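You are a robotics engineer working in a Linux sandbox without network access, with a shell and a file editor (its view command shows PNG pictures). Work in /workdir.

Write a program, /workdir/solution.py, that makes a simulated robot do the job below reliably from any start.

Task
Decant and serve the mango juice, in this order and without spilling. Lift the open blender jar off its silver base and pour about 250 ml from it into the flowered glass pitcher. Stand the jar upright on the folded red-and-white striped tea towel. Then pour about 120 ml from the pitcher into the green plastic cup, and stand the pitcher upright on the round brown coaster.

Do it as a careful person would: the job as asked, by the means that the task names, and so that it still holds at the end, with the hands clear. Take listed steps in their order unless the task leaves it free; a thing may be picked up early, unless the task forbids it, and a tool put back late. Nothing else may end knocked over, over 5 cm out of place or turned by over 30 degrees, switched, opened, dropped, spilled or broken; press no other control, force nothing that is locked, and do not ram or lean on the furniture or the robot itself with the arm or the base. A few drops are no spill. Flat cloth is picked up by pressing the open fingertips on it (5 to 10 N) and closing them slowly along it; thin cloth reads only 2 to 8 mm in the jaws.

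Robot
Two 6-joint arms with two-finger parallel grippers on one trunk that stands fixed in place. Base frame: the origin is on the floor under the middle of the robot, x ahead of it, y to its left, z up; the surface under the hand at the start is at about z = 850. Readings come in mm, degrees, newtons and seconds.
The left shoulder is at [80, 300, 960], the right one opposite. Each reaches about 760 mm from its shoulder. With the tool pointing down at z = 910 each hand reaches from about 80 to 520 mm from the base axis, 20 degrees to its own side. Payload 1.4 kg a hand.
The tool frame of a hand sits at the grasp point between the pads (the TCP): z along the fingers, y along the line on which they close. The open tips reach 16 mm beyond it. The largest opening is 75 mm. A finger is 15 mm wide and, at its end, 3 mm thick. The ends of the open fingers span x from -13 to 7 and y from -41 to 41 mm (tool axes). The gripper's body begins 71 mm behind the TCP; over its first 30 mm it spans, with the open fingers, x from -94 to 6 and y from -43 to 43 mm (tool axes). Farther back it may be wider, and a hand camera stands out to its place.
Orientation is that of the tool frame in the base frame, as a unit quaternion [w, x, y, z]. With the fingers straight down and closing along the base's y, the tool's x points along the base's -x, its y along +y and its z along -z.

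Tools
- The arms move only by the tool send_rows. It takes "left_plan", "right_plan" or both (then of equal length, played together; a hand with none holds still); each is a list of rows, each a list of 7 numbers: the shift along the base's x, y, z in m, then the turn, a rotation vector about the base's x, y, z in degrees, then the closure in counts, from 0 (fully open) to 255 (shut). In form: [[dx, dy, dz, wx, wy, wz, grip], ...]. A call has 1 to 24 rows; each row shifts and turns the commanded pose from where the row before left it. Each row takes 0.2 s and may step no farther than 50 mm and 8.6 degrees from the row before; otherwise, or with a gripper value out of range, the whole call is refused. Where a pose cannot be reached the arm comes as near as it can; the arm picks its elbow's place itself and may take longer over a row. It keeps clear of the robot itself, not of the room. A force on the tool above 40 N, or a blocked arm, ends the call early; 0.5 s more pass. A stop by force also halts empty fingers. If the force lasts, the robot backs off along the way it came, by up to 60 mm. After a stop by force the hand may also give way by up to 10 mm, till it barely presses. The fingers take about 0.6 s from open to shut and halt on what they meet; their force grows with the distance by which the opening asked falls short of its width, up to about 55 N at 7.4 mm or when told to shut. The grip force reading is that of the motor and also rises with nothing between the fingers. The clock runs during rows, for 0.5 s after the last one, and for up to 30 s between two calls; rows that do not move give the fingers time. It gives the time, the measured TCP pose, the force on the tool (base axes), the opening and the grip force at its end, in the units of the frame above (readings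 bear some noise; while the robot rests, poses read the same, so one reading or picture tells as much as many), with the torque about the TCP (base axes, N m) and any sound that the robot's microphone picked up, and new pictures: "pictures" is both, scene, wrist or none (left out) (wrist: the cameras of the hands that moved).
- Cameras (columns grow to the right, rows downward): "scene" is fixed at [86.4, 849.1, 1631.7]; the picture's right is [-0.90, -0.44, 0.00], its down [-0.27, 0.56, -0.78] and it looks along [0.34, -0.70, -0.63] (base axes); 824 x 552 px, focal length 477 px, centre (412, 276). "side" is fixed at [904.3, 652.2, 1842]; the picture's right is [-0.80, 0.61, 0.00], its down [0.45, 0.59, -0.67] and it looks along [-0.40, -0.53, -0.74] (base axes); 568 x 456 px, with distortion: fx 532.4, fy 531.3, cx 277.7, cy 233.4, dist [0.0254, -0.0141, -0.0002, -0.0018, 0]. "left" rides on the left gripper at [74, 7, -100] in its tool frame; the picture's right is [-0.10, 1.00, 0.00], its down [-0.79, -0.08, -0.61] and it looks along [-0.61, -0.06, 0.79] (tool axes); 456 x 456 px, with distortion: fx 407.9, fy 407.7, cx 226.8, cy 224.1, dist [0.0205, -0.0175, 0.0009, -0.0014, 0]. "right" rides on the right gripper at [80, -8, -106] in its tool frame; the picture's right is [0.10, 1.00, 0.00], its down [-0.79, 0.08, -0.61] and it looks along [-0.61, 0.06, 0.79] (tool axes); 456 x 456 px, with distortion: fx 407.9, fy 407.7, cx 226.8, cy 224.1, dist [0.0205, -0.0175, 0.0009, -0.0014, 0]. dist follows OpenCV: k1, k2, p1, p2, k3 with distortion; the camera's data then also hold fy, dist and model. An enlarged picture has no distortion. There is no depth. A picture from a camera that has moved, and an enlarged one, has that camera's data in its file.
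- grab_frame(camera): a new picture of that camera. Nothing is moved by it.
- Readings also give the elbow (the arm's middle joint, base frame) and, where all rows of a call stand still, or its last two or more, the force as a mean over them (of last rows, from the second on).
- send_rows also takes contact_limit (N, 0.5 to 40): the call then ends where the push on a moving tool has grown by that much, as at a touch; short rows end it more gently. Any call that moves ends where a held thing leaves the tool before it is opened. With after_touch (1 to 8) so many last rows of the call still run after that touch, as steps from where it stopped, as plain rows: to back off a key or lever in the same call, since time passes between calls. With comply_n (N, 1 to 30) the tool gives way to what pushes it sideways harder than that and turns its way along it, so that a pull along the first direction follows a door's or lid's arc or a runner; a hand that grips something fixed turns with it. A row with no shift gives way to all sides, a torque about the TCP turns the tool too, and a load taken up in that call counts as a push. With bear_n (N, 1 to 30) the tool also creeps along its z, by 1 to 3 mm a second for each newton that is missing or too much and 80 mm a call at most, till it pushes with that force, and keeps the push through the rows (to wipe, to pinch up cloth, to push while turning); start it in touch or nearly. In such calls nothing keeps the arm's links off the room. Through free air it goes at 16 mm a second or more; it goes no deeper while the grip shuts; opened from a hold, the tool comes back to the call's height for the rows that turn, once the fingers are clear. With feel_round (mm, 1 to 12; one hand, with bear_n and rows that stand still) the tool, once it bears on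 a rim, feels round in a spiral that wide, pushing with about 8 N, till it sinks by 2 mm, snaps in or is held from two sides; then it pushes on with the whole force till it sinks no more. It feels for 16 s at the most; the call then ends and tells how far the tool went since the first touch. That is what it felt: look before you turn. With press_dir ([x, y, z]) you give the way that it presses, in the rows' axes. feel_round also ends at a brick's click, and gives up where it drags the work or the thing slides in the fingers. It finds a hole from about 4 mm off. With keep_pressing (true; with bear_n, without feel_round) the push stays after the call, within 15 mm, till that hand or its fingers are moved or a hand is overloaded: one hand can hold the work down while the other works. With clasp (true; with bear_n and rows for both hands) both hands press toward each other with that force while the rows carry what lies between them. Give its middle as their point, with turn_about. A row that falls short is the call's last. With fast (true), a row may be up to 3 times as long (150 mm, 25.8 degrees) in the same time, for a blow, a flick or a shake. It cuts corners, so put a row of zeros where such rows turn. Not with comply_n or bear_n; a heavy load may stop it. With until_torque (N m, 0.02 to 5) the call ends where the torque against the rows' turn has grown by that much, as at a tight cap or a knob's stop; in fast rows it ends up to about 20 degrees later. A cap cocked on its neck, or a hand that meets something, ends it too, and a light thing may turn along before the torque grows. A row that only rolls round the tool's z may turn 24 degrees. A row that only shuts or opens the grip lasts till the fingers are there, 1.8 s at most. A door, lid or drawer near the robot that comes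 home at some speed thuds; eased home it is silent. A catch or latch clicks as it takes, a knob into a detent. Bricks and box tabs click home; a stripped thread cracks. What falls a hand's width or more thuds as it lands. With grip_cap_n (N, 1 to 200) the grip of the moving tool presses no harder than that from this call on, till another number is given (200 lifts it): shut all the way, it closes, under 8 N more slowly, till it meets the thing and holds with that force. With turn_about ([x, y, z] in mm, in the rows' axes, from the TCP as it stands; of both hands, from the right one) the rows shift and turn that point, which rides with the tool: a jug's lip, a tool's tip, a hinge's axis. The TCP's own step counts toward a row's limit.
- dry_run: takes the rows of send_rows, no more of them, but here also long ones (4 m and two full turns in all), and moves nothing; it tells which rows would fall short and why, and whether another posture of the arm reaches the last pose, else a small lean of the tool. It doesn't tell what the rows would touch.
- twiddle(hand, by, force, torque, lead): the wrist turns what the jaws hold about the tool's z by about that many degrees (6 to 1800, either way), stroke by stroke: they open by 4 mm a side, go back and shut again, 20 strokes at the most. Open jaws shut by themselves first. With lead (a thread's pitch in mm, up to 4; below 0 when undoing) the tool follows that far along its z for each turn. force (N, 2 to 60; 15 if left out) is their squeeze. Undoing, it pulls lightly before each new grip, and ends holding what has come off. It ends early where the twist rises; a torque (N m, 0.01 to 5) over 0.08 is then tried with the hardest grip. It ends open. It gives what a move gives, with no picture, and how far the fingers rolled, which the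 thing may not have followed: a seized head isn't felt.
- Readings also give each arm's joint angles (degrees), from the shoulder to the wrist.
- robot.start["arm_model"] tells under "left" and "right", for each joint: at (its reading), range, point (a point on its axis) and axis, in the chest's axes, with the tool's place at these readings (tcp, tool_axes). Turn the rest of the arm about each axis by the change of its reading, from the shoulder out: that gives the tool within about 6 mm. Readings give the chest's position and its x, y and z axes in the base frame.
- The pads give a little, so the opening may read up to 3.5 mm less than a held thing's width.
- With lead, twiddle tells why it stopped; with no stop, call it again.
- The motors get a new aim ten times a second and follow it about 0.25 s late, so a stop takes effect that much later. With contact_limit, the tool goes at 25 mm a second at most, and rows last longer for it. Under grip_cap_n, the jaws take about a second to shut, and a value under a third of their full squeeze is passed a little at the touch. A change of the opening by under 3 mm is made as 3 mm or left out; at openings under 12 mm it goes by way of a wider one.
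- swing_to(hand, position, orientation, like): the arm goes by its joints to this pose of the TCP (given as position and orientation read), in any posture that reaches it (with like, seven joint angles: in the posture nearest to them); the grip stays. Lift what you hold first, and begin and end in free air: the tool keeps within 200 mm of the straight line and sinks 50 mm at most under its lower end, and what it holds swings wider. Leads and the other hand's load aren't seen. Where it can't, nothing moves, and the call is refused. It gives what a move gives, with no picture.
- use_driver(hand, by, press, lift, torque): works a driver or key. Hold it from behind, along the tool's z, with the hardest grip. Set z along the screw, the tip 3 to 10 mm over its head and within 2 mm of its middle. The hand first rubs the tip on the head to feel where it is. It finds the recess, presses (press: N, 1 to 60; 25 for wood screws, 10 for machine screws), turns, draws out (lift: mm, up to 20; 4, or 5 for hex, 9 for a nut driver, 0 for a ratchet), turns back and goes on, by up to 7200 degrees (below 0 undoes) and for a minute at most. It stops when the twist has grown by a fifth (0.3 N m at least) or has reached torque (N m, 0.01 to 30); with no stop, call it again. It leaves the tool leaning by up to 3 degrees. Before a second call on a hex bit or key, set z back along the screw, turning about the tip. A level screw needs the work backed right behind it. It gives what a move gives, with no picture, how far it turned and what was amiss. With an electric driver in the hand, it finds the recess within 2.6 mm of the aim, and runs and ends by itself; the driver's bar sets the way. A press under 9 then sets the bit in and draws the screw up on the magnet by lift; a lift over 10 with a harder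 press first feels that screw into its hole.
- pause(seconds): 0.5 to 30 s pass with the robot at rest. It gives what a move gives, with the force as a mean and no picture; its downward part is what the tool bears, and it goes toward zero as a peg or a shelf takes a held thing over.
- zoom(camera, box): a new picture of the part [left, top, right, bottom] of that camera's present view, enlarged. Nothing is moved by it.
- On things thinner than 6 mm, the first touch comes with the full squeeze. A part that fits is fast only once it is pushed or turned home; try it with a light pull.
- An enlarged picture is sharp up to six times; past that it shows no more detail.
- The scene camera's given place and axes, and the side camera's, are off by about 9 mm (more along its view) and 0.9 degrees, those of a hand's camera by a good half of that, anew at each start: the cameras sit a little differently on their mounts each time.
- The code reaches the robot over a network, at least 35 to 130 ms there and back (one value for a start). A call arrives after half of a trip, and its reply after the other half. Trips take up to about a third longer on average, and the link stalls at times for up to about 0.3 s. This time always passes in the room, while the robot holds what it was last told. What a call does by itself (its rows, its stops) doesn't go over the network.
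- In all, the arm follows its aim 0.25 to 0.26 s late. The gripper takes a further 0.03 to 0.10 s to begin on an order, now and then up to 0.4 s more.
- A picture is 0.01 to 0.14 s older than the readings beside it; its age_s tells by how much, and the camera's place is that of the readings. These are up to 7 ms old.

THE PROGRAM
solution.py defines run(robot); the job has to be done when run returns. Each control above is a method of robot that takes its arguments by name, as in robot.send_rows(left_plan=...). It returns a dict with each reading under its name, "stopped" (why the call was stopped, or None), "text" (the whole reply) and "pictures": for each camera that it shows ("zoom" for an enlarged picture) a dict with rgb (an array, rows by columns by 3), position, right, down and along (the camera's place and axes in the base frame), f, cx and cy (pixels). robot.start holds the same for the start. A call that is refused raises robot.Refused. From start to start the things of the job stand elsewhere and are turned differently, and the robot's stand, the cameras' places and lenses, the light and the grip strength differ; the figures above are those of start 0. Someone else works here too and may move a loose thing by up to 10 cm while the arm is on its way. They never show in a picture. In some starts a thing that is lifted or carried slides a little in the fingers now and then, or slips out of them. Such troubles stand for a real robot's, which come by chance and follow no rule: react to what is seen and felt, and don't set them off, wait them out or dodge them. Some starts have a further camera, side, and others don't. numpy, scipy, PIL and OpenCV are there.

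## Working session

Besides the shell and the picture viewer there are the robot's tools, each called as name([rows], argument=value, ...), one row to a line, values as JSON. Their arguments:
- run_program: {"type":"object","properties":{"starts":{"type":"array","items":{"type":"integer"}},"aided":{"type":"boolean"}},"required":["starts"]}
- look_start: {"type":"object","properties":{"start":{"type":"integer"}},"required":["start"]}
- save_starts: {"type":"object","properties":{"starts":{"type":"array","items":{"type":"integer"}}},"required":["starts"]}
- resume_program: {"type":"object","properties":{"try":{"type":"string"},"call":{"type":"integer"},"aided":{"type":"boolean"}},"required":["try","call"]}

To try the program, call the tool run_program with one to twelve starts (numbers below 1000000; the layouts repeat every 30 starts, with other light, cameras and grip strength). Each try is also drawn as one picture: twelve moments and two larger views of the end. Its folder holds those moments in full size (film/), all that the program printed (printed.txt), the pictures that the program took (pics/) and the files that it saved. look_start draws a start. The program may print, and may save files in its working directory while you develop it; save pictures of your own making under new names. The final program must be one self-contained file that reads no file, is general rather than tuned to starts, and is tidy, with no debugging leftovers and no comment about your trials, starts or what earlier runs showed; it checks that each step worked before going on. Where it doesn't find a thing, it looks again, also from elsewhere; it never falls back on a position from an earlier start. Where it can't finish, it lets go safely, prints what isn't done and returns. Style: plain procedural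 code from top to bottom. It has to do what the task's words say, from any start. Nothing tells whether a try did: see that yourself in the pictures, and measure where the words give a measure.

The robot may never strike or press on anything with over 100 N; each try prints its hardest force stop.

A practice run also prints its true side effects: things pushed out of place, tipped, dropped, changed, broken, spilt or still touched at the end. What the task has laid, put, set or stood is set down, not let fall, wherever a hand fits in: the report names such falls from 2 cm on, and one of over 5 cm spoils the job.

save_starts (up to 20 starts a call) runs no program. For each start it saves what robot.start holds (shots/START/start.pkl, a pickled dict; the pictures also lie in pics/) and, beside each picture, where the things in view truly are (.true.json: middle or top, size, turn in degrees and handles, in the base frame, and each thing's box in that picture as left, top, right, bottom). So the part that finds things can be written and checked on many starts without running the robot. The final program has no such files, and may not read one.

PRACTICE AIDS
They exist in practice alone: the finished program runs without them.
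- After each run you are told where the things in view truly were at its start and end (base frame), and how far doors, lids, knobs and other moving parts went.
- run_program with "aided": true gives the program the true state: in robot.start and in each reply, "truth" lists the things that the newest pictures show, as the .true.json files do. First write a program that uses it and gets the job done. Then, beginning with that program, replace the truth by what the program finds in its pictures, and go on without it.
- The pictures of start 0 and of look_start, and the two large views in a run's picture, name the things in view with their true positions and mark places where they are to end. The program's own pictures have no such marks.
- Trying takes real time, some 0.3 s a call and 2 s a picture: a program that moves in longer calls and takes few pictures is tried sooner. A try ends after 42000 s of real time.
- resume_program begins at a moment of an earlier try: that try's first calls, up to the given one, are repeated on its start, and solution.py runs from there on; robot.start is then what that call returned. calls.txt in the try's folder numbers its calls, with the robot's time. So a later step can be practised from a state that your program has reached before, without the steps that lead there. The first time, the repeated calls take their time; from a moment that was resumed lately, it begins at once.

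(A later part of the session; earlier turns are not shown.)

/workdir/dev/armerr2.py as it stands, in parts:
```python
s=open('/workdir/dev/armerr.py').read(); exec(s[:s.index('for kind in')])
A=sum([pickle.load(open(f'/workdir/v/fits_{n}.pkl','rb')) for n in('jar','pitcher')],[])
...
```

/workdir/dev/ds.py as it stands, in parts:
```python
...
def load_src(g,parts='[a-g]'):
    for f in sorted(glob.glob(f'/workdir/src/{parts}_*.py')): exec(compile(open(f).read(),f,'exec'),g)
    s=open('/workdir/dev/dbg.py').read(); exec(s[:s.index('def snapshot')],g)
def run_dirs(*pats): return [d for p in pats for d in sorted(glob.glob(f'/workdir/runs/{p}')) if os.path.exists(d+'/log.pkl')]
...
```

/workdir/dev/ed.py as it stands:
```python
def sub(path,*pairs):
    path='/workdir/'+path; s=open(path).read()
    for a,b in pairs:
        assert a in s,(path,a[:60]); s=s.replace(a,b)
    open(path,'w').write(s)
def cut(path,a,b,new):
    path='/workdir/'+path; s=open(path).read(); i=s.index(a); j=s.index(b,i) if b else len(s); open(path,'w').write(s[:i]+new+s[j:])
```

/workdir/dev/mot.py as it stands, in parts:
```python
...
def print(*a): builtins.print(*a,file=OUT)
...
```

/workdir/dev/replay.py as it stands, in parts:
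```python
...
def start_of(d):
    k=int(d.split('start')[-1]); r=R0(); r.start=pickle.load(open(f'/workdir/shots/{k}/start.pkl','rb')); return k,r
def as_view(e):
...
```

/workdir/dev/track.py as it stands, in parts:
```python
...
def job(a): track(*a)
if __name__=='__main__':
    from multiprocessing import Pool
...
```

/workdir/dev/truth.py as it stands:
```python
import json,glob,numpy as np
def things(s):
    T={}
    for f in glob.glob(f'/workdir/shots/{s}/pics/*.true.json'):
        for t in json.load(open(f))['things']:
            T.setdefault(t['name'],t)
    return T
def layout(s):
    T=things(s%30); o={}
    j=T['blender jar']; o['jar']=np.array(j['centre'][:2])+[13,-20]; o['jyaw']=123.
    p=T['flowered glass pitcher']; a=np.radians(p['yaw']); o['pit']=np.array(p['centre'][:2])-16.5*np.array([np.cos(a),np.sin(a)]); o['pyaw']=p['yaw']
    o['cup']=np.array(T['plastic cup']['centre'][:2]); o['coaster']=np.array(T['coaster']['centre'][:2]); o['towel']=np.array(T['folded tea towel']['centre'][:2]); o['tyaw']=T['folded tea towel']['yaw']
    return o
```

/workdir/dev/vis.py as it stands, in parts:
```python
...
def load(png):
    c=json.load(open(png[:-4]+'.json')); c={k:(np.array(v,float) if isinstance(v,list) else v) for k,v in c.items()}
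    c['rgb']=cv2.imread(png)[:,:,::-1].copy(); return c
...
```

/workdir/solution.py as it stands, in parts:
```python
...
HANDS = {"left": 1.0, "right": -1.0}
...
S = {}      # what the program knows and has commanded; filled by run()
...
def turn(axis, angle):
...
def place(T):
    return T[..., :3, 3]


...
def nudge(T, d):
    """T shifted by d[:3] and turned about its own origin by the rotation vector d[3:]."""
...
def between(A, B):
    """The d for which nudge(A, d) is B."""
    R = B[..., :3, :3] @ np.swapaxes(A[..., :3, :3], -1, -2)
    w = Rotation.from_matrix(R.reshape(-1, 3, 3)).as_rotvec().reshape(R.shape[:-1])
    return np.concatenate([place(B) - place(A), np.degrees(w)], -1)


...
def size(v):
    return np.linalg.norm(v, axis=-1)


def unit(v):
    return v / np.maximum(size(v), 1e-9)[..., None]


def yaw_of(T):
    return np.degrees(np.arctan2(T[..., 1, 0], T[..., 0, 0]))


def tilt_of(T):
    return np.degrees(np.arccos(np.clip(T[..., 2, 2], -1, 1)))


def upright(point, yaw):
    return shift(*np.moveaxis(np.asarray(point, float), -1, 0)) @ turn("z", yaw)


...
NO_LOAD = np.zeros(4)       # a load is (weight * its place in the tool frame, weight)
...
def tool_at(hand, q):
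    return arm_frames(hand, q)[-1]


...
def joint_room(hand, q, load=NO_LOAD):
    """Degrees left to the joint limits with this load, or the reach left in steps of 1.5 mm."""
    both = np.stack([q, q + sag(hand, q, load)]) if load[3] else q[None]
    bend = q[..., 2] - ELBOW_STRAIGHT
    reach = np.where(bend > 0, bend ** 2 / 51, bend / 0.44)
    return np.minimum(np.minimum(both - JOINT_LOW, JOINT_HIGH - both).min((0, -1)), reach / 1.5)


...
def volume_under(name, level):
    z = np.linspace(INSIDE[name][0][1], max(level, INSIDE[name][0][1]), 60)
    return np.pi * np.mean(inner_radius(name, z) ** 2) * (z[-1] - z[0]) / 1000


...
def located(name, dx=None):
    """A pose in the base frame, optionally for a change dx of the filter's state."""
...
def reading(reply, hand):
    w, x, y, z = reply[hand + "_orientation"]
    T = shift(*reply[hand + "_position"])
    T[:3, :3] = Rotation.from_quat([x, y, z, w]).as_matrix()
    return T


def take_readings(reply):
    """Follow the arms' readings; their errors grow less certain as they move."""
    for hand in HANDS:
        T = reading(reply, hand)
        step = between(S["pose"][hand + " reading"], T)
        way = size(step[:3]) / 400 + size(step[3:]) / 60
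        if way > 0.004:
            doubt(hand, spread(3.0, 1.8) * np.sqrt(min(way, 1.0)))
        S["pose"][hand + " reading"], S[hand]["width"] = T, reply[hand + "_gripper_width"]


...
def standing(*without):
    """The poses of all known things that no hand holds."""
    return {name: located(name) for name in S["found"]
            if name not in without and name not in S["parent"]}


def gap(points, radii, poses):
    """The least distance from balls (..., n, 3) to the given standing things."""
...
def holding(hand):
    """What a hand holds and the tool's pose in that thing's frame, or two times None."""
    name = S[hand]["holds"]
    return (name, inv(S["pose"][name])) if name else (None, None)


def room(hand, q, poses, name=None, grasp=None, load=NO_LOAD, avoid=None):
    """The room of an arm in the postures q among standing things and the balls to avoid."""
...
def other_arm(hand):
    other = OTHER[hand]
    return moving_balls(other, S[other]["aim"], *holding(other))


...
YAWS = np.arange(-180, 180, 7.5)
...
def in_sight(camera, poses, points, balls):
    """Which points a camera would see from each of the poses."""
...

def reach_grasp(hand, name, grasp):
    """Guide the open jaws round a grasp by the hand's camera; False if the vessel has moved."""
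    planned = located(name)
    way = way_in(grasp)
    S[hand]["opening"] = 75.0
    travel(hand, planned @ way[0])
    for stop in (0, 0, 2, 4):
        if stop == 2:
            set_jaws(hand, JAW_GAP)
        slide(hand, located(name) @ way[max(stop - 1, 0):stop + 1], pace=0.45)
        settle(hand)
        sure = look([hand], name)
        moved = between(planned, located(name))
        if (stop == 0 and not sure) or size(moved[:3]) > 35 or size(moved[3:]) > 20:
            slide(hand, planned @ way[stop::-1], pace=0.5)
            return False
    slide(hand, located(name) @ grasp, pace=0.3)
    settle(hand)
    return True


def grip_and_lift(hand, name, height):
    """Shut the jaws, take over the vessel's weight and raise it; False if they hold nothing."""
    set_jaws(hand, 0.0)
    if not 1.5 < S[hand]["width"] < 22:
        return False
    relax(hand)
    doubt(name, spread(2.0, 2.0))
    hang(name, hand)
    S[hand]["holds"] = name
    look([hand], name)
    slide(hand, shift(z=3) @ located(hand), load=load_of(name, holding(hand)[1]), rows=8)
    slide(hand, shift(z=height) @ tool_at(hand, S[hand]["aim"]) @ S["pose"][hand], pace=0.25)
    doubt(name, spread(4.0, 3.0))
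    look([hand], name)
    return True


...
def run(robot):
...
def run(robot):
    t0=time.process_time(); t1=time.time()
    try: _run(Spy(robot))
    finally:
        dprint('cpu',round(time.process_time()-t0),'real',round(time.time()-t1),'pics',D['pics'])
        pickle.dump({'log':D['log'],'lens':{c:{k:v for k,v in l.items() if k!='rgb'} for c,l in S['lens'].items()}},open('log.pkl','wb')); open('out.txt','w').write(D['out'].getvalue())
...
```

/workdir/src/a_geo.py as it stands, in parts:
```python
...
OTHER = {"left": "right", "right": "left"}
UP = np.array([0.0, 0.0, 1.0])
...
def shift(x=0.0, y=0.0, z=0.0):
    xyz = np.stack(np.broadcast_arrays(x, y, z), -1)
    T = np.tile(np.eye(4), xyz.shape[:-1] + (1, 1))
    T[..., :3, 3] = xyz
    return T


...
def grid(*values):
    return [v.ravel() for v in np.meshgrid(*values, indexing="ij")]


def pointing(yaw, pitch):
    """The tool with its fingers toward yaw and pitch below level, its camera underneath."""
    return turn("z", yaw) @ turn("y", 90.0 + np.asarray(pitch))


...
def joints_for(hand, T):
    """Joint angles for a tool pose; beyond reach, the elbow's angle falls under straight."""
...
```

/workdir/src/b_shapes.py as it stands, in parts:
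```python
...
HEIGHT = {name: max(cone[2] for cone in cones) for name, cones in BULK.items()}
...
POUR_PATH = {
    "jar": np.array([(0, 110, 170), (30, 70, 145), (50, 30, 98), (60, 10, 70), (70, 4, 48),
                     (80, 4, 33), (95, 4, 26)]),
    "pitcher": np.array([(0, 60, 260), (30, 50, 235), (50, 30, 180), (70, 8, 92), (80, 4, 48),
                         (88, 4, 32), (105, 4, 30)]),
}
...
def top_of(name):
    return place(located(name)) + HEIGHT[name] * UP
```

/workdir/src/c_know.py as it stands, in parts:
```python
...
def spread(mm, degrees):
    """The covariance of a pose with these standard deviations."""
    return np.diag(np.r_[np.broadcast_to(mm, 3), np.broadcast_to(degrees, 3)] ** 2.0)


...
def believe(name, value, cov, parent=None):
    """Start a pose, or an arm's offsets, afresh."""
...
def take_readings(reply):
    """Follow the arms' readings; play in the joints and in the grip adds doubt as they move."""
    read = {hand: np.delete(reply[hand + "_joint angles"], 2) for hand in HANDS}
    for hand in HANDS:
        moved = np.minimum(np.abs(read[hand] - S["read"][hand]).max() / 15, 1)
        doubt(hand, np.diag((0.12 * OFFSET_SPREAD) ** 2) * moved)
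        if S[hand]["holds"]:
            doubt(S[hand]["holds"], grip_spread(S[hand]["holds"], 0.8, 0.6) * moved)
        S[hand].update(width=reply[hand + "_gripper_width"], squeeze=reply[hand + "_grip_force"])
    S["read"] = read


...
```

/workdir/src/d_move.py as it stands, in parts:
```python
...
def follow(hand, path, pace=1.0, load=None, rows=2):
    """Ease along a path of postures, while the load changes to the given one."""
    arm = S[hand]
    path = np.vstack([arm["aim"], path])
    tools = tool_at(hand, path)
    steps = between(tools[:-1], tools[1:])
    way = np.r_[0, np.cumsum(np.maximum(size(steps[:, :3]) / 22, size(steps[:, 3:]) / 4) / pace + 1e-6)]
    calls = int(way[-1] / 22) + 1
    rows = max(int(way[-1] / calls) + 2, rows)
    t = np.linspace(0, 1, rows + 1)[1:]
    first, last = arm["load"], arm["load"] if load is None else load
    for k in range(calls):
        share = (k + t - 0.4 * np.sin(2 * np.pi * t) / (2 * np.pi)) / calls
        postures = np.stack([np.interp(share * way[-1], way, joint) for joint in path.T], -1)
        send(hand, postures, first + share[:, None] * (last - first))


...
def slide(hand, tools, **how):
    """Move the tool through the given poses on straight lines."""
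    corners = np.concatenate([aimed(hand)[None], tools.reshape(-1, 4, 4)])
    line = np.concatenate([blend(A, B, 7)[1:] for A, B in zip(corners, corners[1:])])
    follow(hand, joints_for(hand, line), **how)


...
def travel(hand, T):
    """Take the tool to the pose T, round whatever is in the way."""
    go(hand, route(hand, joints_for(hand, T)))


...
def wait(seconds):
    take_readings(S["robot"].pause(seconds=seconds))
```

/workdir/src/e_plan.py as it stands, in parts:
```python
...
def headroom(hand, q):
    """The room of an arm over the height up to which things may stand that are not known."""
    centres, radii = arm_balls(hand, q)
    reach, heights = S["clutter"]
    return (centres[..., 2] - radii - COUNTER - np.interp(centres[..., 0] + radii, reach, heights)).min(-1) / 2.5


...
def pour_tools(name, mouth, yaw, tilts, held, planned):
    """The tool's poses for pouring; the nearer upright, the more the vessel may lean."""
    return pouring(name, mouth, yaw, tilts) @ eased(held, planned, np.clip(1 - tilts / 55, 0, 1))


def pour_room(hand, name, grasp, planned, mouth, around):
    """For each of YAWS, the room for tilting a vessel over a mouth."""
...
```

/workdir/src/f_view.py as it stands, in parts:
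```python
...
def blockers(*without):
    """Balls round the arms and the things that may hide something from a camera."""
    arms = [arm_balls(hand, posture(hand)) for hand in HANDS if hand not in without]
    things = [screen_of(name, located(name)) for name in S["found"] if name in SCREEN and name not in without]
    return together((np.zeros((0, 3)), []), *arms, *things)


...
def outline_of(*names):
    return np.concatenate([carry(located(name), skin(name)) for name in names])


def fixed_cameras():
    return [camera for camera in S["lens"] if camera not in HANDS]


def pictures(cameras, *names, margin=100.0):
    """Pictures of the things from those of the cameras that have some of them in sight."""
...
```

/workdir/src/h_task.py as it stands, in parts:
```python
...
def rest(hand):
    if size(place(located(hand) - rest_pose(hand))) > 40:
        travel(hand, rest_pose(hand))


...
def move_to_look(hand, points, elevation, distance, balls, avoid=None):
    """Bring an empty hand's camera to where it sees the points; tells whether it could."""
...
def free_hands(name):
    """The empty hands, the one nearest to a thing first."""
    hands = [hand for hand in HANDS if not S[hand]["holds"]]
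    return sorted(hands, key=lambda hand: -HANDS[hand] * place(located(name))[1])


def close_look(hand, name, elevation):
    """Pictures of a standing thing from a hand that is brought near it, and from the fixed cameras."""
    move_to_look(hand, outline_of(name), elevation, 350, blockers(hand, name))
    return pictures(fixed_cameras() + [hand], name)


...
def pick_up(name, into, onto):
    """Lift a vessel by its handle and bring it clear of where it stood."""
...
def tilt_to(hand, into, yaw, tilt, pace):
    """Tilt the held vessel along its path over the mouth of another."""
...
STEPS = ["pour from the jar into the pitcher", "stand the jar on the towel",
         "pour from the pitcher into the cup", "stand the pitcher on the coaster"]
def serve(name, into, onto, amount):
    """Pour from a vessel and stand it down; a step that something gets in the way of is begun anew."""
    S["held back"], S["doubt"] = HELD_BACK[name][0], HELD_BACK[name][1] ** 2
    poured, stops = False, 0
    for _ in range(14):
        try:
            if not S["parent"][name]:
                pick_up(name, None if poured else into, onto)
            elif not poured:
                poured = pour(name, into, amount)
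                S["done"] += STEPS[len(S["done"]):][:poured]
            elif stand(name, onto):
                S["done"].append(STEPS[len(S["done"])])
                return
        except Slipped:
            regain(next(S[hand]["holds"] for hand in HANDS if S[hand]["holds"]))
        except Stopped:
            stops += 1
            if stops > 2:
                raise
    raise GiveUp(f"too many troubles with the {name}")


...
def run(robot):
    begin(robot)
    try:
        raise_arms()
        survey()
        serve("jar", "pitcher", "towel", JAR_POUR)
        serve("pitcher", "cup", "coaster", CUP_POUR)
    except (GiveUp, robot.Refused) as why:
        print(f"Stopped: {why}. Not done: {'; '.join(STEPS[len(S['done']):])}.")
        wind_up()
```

```bash
cd /workdir; df -h . | tail -1; du -sh runs; cat > mk2.sh <<'EOF'
#!/bin/bash
# mk2.sh [extra dev files]: development build with logging
cd /workdir; cat src/[a-h]_*.py "$@" dev/dbg.py > solution.py
EOF
cat > dev/dbg.py <<'EOF'


# ======== development wrapper
import pickle, copy, time, io, traceback, builtins
from scipy.optimize import least_squares
NAMES={'jar':'blender jar','pitcher':'flowered glass pitcher','cup':'plastic cup','coaster':'coaster','towel':'folded tea towel'}
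OBJ={'jar':([24,0,116],[104.8,0,150]),'pitcher':([16.5,0,108],[90.5,0,140])}
D={'truth':{},'fresh':{},'log':[],'out':io.StringIO(),'calls':0,'pics':0,'t':0,'depth':0}
def dprint(*a): builtins.print(f"[{D['calls']} t{D['t']:.0f}]"+' '*D['depth'],*a,file=D['out'])
def pose_of_truth(name,t):
    if name not in OBJ: return upright([*t['centre'][:2],850],t['yaw'])
    c,hd=[np.array(x,float) for x in OBJ[name]]; d=np.array(t['handles'][0])-t['centre']
    if t['tilt']==0:
        T=upright([0,0,0],t['yaw']); T[:3,3]=t['centre']-T[:3,:3]@c; T[2,3]=t['foot_top_z'][0]; return T
    best=None
    for ti in (t['tilt'],-t['tilt']):
      for dy in((0,) if abs(ti)<60 else (0,90,180,270)):
        R0=turn('z',t['yaw']+dy)@turn('y',-ti)
        def f(v):
            R=nudge(R0,np.r_[0,0,0,v])[:3,:3]
            return np.r_[R@(hd-c)-d,(np.degrees(np.arccos(R[2,2]))-t['tilt'])*1.5,100*(R[:2,0]-np.hypot(*R[:2,0])*turn('z',t['yaw'])[:2,0])]
        s=least_squares(f,np.zeros(3)+.5)
        if best is None or s.cost<best[0]: best=(s.cost,nudge(R0,np.r_[0,0,0,s.x]))
    T=best[1]; T[:3,3]=t['centre']-T[:3,:3]@c
    return T
def snapshot(): return copy.deepcopy({k:v for k,v in S.items() if k not in('robot','lens','random')})
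class Spy:
    def __init__(s,robot): s.r=robot; s.start=robot.start; s.Refused=robot.Refused
    def __getattr__(s,m):
        def call(**kw):
            t1=time.time(); r=getattr(s.r,m)(**kw); t1=time.time()-t1; D['calls']+=1; D['t']=r.get('time_s',D['t'])
            e={'call':D['calls'],'real':t1,'m':m,'t':D['t'],'stack':[f.name for f in traceback.extract_stack()[:-1] if f.name in globals()],'reply':{k:v for k,v in r.items() if k not in('text','pictures','arm_model')}}
            if m=='zoom':
                D['pics']+=1; p=dict(r['pictures']['zoom']); p['png']=cv2.imencode('.png',p.pop('rgb'))[1]; e.update(view=p,camera=kw['camera'],S=snapshot())
            else:
                e['arms']={h:{k:S[h][k] for k in('aim','command','load','trim','holds')} for h in HANDS}; e['kw']=kw
                e['held']={h:S['pose'][S[h]['holds']] for h in HANDS if S[h]['holds']}; e['off']={h:S['pose'][h] for h in HANDS}
                if r.get('stopped'): dprint('STOP',r['text'][:300])
                elif 'ound' in r.get('text',''): dprint('SOUND',[l for l in r['text'].splitlines() if 'ound' in l])
            D['log'].append(e); return r
        return call
def fmt(r):
    if isinstance(r,(float,np.floating)): return f'{r:.1f}'
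    if isinstance(r,(str,int,bool,np.bool_)): return str(r)
    return ''
def traced(f):
    def g(*a,**k):
        dprint('>',f.__name__,*filter(None,map(fmt,a))); D['depth']+=1
        try: r=f(*a,**k)
        except Exception as x: dprint('<!',f.__name__,repr(x)[:200]); raise
        finally: D['depth']-=1
        if isinstance(r,(bool,np.bool_)) and not r: dprint('<',f.__name__,r)
        return r
    return g
for _n in 'reach_grasp grip_and_lift let_go shift_pitcher inspect pick_up pour stand survey approach regain put_aside find_again pour_once watch_pour'.split(): globals()[_n]=traced(globals()[_n])
def wrap(f):
    old=globals()[f.__name__[2:]]; globals()[f.__name__[2:]]=lambda *a,**k: f(old,*a,**k)
@wrap
def w_take_fit(f,fit):
    r=f(fit); D.setdefault('sc',[]).append(f"{fit['score']:.0f}"); return r
@wrap
def w_recognised(f,name,views):
    a=located(name); D['sc']=[]; r=f(name,views); d=between(a,located(name)); h=S['parent'][name]
    dprint('  see',name,'held' if h else '',' '.join(v['camera'][:2]+s for v,s in zip(views,D['sc'])),'' if r else 'UNSEEN',f"d{size(d[:3]):.0f}/{size(d[3:]):.1f}",'BIG' if size(d[:3])>12 or size(d[3:])>5 and name in HANDLE else '',f"tilt {tilt_of(located(name)):.1f} w{S[h]['width']}" if h else ''); return r
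@wrap
def w_candidates(f,name,*a):
    r=f(name,*a); dprint('  cand',name,[(round(s),*p[:2].round().astype(int).tolist()) for s,p in r[:6]]); return r
@wrap
def w_find_handle(f,name,*a):
    r=f(name,*a); dprint('  handle',name,r,round(yaw_of(located(name))),place(located(name)).round()); return r
@wrap
def w_level_in(f,v,name):
    r=f(v,name); ray=unit(place(located(v['camera']+' camera')-located(name))); dprint('  level',name,v['camera'],f"L{r[0]:.1f} c{r[1]:.2f} lo{r[2]:.0f} el{np.degrees(np.arcsin(ray[2])):.0f} V{volume_under(name,r[0]):.0f}"); return r
@wrap
def w_take_level(f,into,views,p):
    r=f(into,views,p); dprint(f"  POURED {into} model {p:.0f} -> {r:.0f} back {S['held back']:.0f} sd {S['doubt']**.5:.0f} src {S['juice']}"); return r
@wrap
def w_move_to_look(f,*a):
    r=f(*a)
    if not r: dprint('  NO VIEWPOINT',a[0])
    return r
@wrap
def w_run(f,robot):
    t0=time.process_time(); t1=time.time()
    try: f(Spy(robot))
    except Exception: dprint(traceback.format_exc()); raise
    finally:
        dprint('cpu',round(time.process_time()-t0),'real',round(time.time()-t1),'pics',D['pics'],{k:round(v) for k,v in S['juice'].items()})
        if not D.get('replay'):
            pickle.dump({'log':D['log'],'start':{k:v for k,v in robot.start.items()},'lens':{c:{k:v for k,v in l.items() if k!='rgb'} for c,l in S['lens'].items()}},open('log.pkl','wb')); open('out.txt','w').write(D['out'].getvalue())
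EOF
cat > dev/fake.py <<'EOF'
"kinematic stand-in for the robot, to shake out the planning"
import sys,pickle,json,glob,os; sys.path.insert(0,'/workdir/dev')
for f in sorted(glob.glob('/workdir/src/[a-h]_*.py')): exec(compile(open(f).read(),f,'exec'))
from truth import things
class Fake:
    class Refused(Exception): pass
    def __init__(s,k):
        s.start=pickle.load(open(f'/workdir/shots/{k}/start.pkl','rb')); s.T=things(k); s.t=0; D['T']=s.T
    def reply(s):
        r={'stopped':None,'time_s':s.t}
        for h in HANDS:
            T=tool_at(h,S[h]['aim']); q=Rotation.from_matrix(T[:3,:3]).as_quat()
            r.update({h+'_position':place(T),h+'_orientation':[q[3],*q[:3]],h+'_gripper_width':max(S[h]['opening'],12),h+'_grip_force':50,h+'_joint angles':np.insert(S[h]['aim'],2,0)})
        return r
    def send_rows(s,**k):
        (h,rows),=k.items(); s.t+=.2*len(rows)+.5
        return s.reply()
    def pause(s,seconds): s.t+=seconds; return s.reply()
    def zoom(s,camera,box): return dict(pictures={'zoom':dict(rgb=np.zeros((4,4,3),np.uint8))})
def check_fingers(h): pass
def recognised(n,v): return True
def fit_to(*a): return dict(score=0,points=0)
def juice_in(n,v): return [],np.inf
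def true(n): return pose_of_truth(n,D['T'][NAMES[n]])
def candidates(n,v,a,z):
    if n=='glass': return [(20,np.r_[place(true('jar'))[:2]+d,850]) for d in [(-155,-330),(-165,-450),(-150,-570),(-140,-700)]]
    return [(50,place(true(n)))]
def find_handle(n,v): S['pose'][n]=true(n); return True
exec(open('/workdir/dev/dbg.py').read()); D['replay']=True
@wrap
def w_send(f,h,P,L):
    n,g=holding(h); st=[x.name for x in traceback.extract_stack() if x.name in globals() and x.name[:2]!='w_']
    A=standing('towel','coaster','blender' if n=='jar' else '')
    if 'blender' not in S['found']: A={m:true(m) for m in('jar','pitcher','cup')}
    fr=room(h,np.array(P),A,n,g,NO_LOAD,other_arm(h)).min()
    if fr<0 and not {'reach_grasp','grip_and_lift','let_go'}&set(st): D['v']+=f"\n   tight {h} {fr:.1f} {joint_room(h,P).min():.1f} {st[-6:-1]}"
    if np.abs(np.diff(np.vstack([S[h]['aim'],P]),axis=0)).max()>15: D['v']+=f"\n   jump {h} {st[-6:-1]}"
    f(h,P,L)
@wrap
def w_move_to_look(f,h,P,e,d,b,avoid=None):
    r=f(h,P,e,d,b,avoid); C=located(h+' camera'); ray=P.mean(0)-place(C)
    if avoid or not r: D['v']+=f" | {h[0]} {r and ''}v{in_sight(h,C,P,b).mean():.2f} el{np.degrees(np.arcsin(-unit(ray)[2])):.0f} d{size(ray):.0f}"
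    return r
@wrap
def w_route(f,h,g):
    try: return f(h,g)
    except GiveUp:
        n,gr=holding(h); Q=np.stack([S[h]['aim'],g]); D['v']+=f"\n  route fail {h} {room(h,Q,standing(),n,gr,NO_LOAD,other_arm(h)).round(1)} {headroom(h,Q).round(1)} {place(located(h)).round()} {place(tool_at(h,g)).round()} {[x.name for x in traceback.extract_stack() if x.name in globals() and x.name[:2]!='w_'][-4:]}"; raise
def job(k):
    D.update(v='',log=[],out=io.StringIO(),calls=0,pics=0); run(Fake(k)); o=D['out'].getvalue().splitlines()
    print(k,D['v'],[l.split(']')[1].strip() for l in o if '<' in l] or '','shift',sum('> shift' in l for l in o),o[-1].split('{')[0],flush=True)
if __name__=='__main__':
    from multiprocessing import Pool
    with Pool(2) as p: p.map(job,list(map(int,sys.argv[1:])),1)
EOF
export OMP_NUM_THREADS=1; time python dev/fake.py 0 1
```

```text
/dev/vda        252G  3.9G   78G   5% /
1.9G	runsmultiprocessing.pool.RemoteTraceback: 
"""
Traceback (most recent call last):
  File "/workdir/dev/fake.py", line 50, in job
    D.update(v='',log=[],out=io.StringIO(),calls=0,pics=0); run(Fake(k)); o=D['out'].getvalue().splitlines()
                                                            ~~~^^^^^^^^^
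  File "<string>", line 57, in <lambda>
  File "<string>", line 85, in w_run
  File "/workdir/src/h_task.py", line 497, in run
    serve("jar", "pitcher", "towel", JAR_POUR)
    ~~~~~^^^^^^^^^^^^^^^^^^^^^^^^^^^^^^^^^^^^^
  File "/workdir/src/h_task.py", line 468, in serve
    S["done"] += STEPS[len(S["done"]):][:poured]
                 ~~~~~~~~~~~~~~~~~~~~~~^^^^^^^^^
TypeError: slice indices must be integers or None or have an __index__ method
"""

The above exception was the direct cause of the following exception:

Traceback (most recent call last):
  File "/workdir/dev/fake.py", line 54, in <module>
    with Pool(2) as p: p.map(job,list(map(int,sys.argv[1:])),1)
                       ~~~~~^^^^^^^^^^^^^^^^^^^^^^^^^^^^^^^^^^^
TypeError: slice indices must be integers or None or have an __index__ method

real	0m5.459s
user	0m9.609s
sys	0m0.519s
```

```bash
cd /workdir; cat > /tmp/e.py <<'EOF'
exec(open('/workdir/dev/ed.py').read())
sub('src/h_task.py',('S["done"] += STEPS[len(S["done"]):][:poured]','S["done"] += int(poured)'),('S["done"].append(STEPS[len(S["done"])])','S["done"] += 1'),("STEPS[len(S['done']):]","STEPS[S['done']:]"))
sub('src/c_know.py',('done=[]','done=0'))
EOF
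python /tmp/e.py; export OMP_NUM_THREADS=1; time python dev/fake.py $(seq 0 29) 2>&1 | cut -c1-330
```

```text
1  | l v0.96 el23 d520 | l v0.88 el25 d403 | l v1.00 el36 d476 | l v1.00 el25 d418  shift 1 [320 t320] cpu 7 real 8 pics 183 
0  | r v0.99 el22 d536 | r v1.00 el25 d547
   jump right ['serve', 'pick_up', 'reach_grasp', 'approach', 'go'] | l v1.00 el51 d389 | l v1.00 el23 d319  shift 1 [318 t324] cpu 8 real 8 pics 180 
2  | r v0.99 el22 d509 | r v1.00 el24 d495 | l v0.97 el27 d392 | l v0.99 el24 d388  shift 0 [274 t277] cpu 6 real 6 pics 163 
3  | r v0.98 el22 d489 | r v0.97 el24 d464 | r v1.00 el62 d431 | r v1.00 el25 d418  shift 0 [271 t285] cpu 7 real 7 pics 158 
5  | r v0.96 el24 d455 | r v0.99 el25 d544 | r v1.00 el58 d392 | r v1.00 el25 d401  shift 0 [277 t281] cpu 6 real 6 pics 163 
4  | r v0.99 el21 d498 | r v0.97 el26 d487 | l v1.00 el61 d453 | l v1.00 el26 d345  shift 0 [283 t285] cpu 6 real 7 pics 167 
6  | r v0.99 el22 d507 | r v0.97 el24 d478 | r v0.99 el62 d381 | r v1.00 el25 d402  shift 1 [315 t309] cpu 7 real 7 pics 179 
7  | r v0.94 el22 d483 | r v0.97 el25 d480 | l v1.00 el61 d385 | l v1.00 el25 d351  shift 1 [321 t314] cpu 7 real 7 pics 183 
9  | r v0.99 el22 d558 | r v0.99 el27 d458 | r v1.00 el63 d397 | r v1.00 el25 d412  shift 1 [319 t318] cpu 7 real 7 pics 182 
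8  | l v0.86 el22 d463 | l Falsev0.01 el45 d351 | l v0.98 el25 d493 | l v0.98 el24 d428  shift 1 [317 t312] cpu 7 real 7 pics 181 
10  | r v0.99 el21 d495 | r v1.00 el25 d499 | r v1.00 el62 d414 | r v1.00 el25 d382  shift 0 [279 t282] cpu 6 real 6 pics 165 
11  | r v0.96 el21 d514 | r v1.00 el26 d454 | l v1.00 el59 d433 | l v1.00 el24 d411  shift 1 [318 t325] cpu 7 real 7 pics 181 
12  | r v0.99 el21 d497 | r v0.99 el25 d475 | r v1.00 el60 d374 | r v1.00 el25 d431  shift 0 [272 t282] cpu 6 real 6 pics 160 
13  | r v0.99 el22 d496 | r v1.00 el25 d526 | r v1.00 el50 d362 | r v1.00 el25 d404  shift 1 [312 t312] cpu 7 real 7 pics 179 
14 
   tight right -0.8 -0.8 ['shift_pitcher', 'inspect', 'close_look', 'move_to_look', 'go'] | r v1.00 el22 d508 | r v1.00 el24 d453
   jump left ['serve', 'stand', 'rest', 'travel', 'go'] | r v1.00 el62 d365 | r v1.00 el25 d435  shift 1 [315 t320] cpu 7 real 7 pics 179 
15  | r v0.99 el22 d538 | r v1.00 el25 d468 | r v1.00 el54 d406 | r v1.00 el25 d426  shift 0 [277 t279] cpu 6 real 6 pics 164 
16  | r v0.99 el21 d502 | r v1.00 el25 d503 | l v1.00 el59 d456 | l v1.00 el25 d344  shift 1 [320 t317] cpu 7 real 7 pics 181 
17  | r v0.96 el21 d500 | r v1.00 el24 d488 | r v1.00 el60 d407 | r v1.00 el25 d387  shift 1 [316 t317] cpu 7 real 7 pics 180 
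18  | r v0.99 el22 d527 | r v1.00 el24 d468 | l v0.99 el62 d398 | l v1.00 el25 d386  shift 1 [321 t311] cpu 7 real 7 pics 184 
19  | r v1.00 el23 d475 | r v0.97 el26 d534 | r v1.00 el62 d354 | r v1.00 el24 d436  shift 1 [317 t312] cpu 7 real 7 pics 181 
20  | r v0.99 el22 d520 | r v0.96 el25 d503 | l v0.99 el30 d356 | l v0.99 el25 d337  shift 1 [318 t308] cpu 6 real 6 pics 182 
21  | r v0.99 el22 d525 | r v1.00 el25 d434 | r v0.98 el53 d377 | r v1.00 el25 d389  shift 0 [271 t266] cpu 6 real 6 pics 161 
22  | l v0.95 el22 d535 | l Falsev0.00 el40 d384 | l v0.99 el29 d495 | l v0.97 el25 d424  shift 0 [271 t267] cpu 6 real 6 pics 160 
23  | l v0.94 el22 d551 | l Falsev0.00 el46 d346
   tight right -2.6 27.4 ['serve', 'stand', 'rest', 'travel', 'go'] | r v1.00 el57 d360 | r v1.00 el25 d357  shift 1 [312 t312] cpu 7 real 7 pics 176 
24  | r v0.99 el22 d542 | r v1.00 el25 d484 | r v1.00 el54 d402 | r v1.00 el25 d387  shift 0 [272 t276] cpu 7 real 7 pics 162 
25  | r v0.98 el22 d503 | r v0.99 el25 d547 | l v1.00 el57 d376 | l v1.00 el23 d371  shift 0 [277 t277] cpu 6 real 6 pics 164 
26  | r v0.99 el22 d533 | r v0.99 el24 d461 | r v1.00 el62 d420 | r v1.00 el25 d414  shift 1 [318 t318] cpu 7 real 8 pics 181 
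27  | r v0.99 el22 d559 | r v0.97 el26 d510 | l v0.94 el26 d369 | l v1.00 el7 d342  shift 0 [281 t289] cpu 6 real 7 pics 165 
28  | r v0.99 el22 d514 | r v0.99 el25 d512 | l v1.00 el62 d391 | l v1.00 el26 d368  shift 1 [318 t316] cpu 7 real 7 pics 181 
29  | l v0.92 el23 d531 | l v0.93 el24 d432 | l v1.00 el33 d517 | l v1.00 el25 d432  shift 1 [321 t320] cpu 7 real 7 pics 183 
real	1m43.843s
user	3m17.960s
sys	0m5.993s
```

```bash
cd /workdir; cat > /tmp/e.py <<'EOF'
exec(open('/workdir/dev/ed.py').read())
sub('src/d_move.py',('''    way = np.r_[0, np.cumsum(np.maximum(size(steps[:, :3]) / 22, size(steps[:, 3:]) / 4) / pace + 1e-6)]
''','''    lengths = [size(steps[:, :3]) / 22, size(steps[:, 3:]) / 4, abs(np.diff(path, axis=0)).max(-1) / 5]
    way = np.r_[0, np.cumsum(np.max(lengths, 0) / pace + 1e-6)]
'''))
EOF
python /tmp/e.py; python - <<'EOF'
import pickle,numpy as np
V={0:'cup',3:'cup',5:'pitcher',10:'pitcher',12:'jar',27:''}
key=lambda st: int(round(st['pictures']['scene']['position'][0]))
tab={key(pickle.load(open(f'/workdir/shots/{k}/start.pkl','rb'))):v for k,v in V.items()}
open('/workdir/dev/calib.py','w').write(f'''

VARIANT={tab}
'''+'''
def dump(name,onto,up,last):
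    hand=S['parent'][name]; held,planned=holding(hand)[1],S[hand]['grasp']; rest(OTHER[hand])
    P=POUR_PATH[name].copy(); P[-1,0]=last; POUR_PATH[name]=P; best=None
    for dx,dy in zip(*grid([0,60,120],[-120,-60,0,60,120])):
        m=top_of(onto)+[dx,dy,up]
        if gap(m[None]*[1,1,0]+900*UP,0.,standing('towel','coaster',name))<70: continue
        fr=pour_room(hand,name,held,planned,m,standing('towel','coaster'))
        if best is None or fr.max()>best[0]: best=(fr.max(),m,YAWS[fr.argmax()])
    _,m,yaw=best; dprint('dump',best); HEIGHT['sink']=0; believe('sink',shift(*m),spread(1,1))
    travel(hand,pour_tools(name,m,yaw,0.,held,planned)); S['tilt']=0.
    tilt_to(hand,'sink',yaw,70,.6); S['juice'][name]=0; tilt_to(hand,'sink',yaw,last,.4); wait(5); dprint('tilt',tilt_of(located(name)))
    pictures([hand]+fixed_cameras(),name,margin=20)
_serve=serve
class Done(Exception): pass
def serve(name,into,onto,amount):
    v=VARIANT.get(int(round(S['robot'].start['pictures']['scene']['position'][0])),'')
    if v==name:
        for el in (20,35):
            V=close_look(free_hands(name)[0],name,el); recognised(name,V); juice_in(name,V)
        pick_up(name,into,onto); dump(name,onto,100,114 if name=='pitcher' else 102); raise Done
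    _serve(name,into,onto,amount)
    for n in (name,into):
        for el in ((50,70) if n=='cup' else (20,35)):
            h=free_hands(n)[0]; move_to_look(h,outline_of(n),el,330,blockers(h,n)); V=pictures(fixed_cameras()+[h],n,margin=20); recognised(n,V); juice_in(n,V)
        rest(h)
    if v=='cup' and name=='pitcher':
        c=top_of('cup'); best=None
        for h in HANDS:
            for yaw in range(-120,121,15):
                for pitch in (30,45,60,75):
                    d=turn('z',yaw)[:3,0]; T=shift(*(c+[0,0,-8]+np.array([-70,0,70])[:,None]*d).T)@pointing(yaw,pitch)
                    fr=min(room(h,joints_for(h,T),standing('cup')).min(),gap(c[None]*[1,1,0]+890*UP+d*np.array([[60],[110]]),40.,standing('cup'))/2.5)
                    if best is None or fr>best[0]: best=(fr,h,T)
        _,h,T=best; S[h]['opening']=0.; travel(h,shift(z=60)@T[0]); slide(h,T[:1],pace=.6); slide(h,T[1:],pace=.6); wait(5); pictures(fixed_cameras(),'cup')
_run0=run
def run(robot):
    try: _run0(robot)
    except Done: pass
''')
print(tab)
EOF
./mk2.sh dev/calib.py; python -c "import solution"
```

```text
{86: 'cup', 489: 'cup', 969: 'pitcher', -156: 'pitcher', 996: 'jar', 1098: ''}
```

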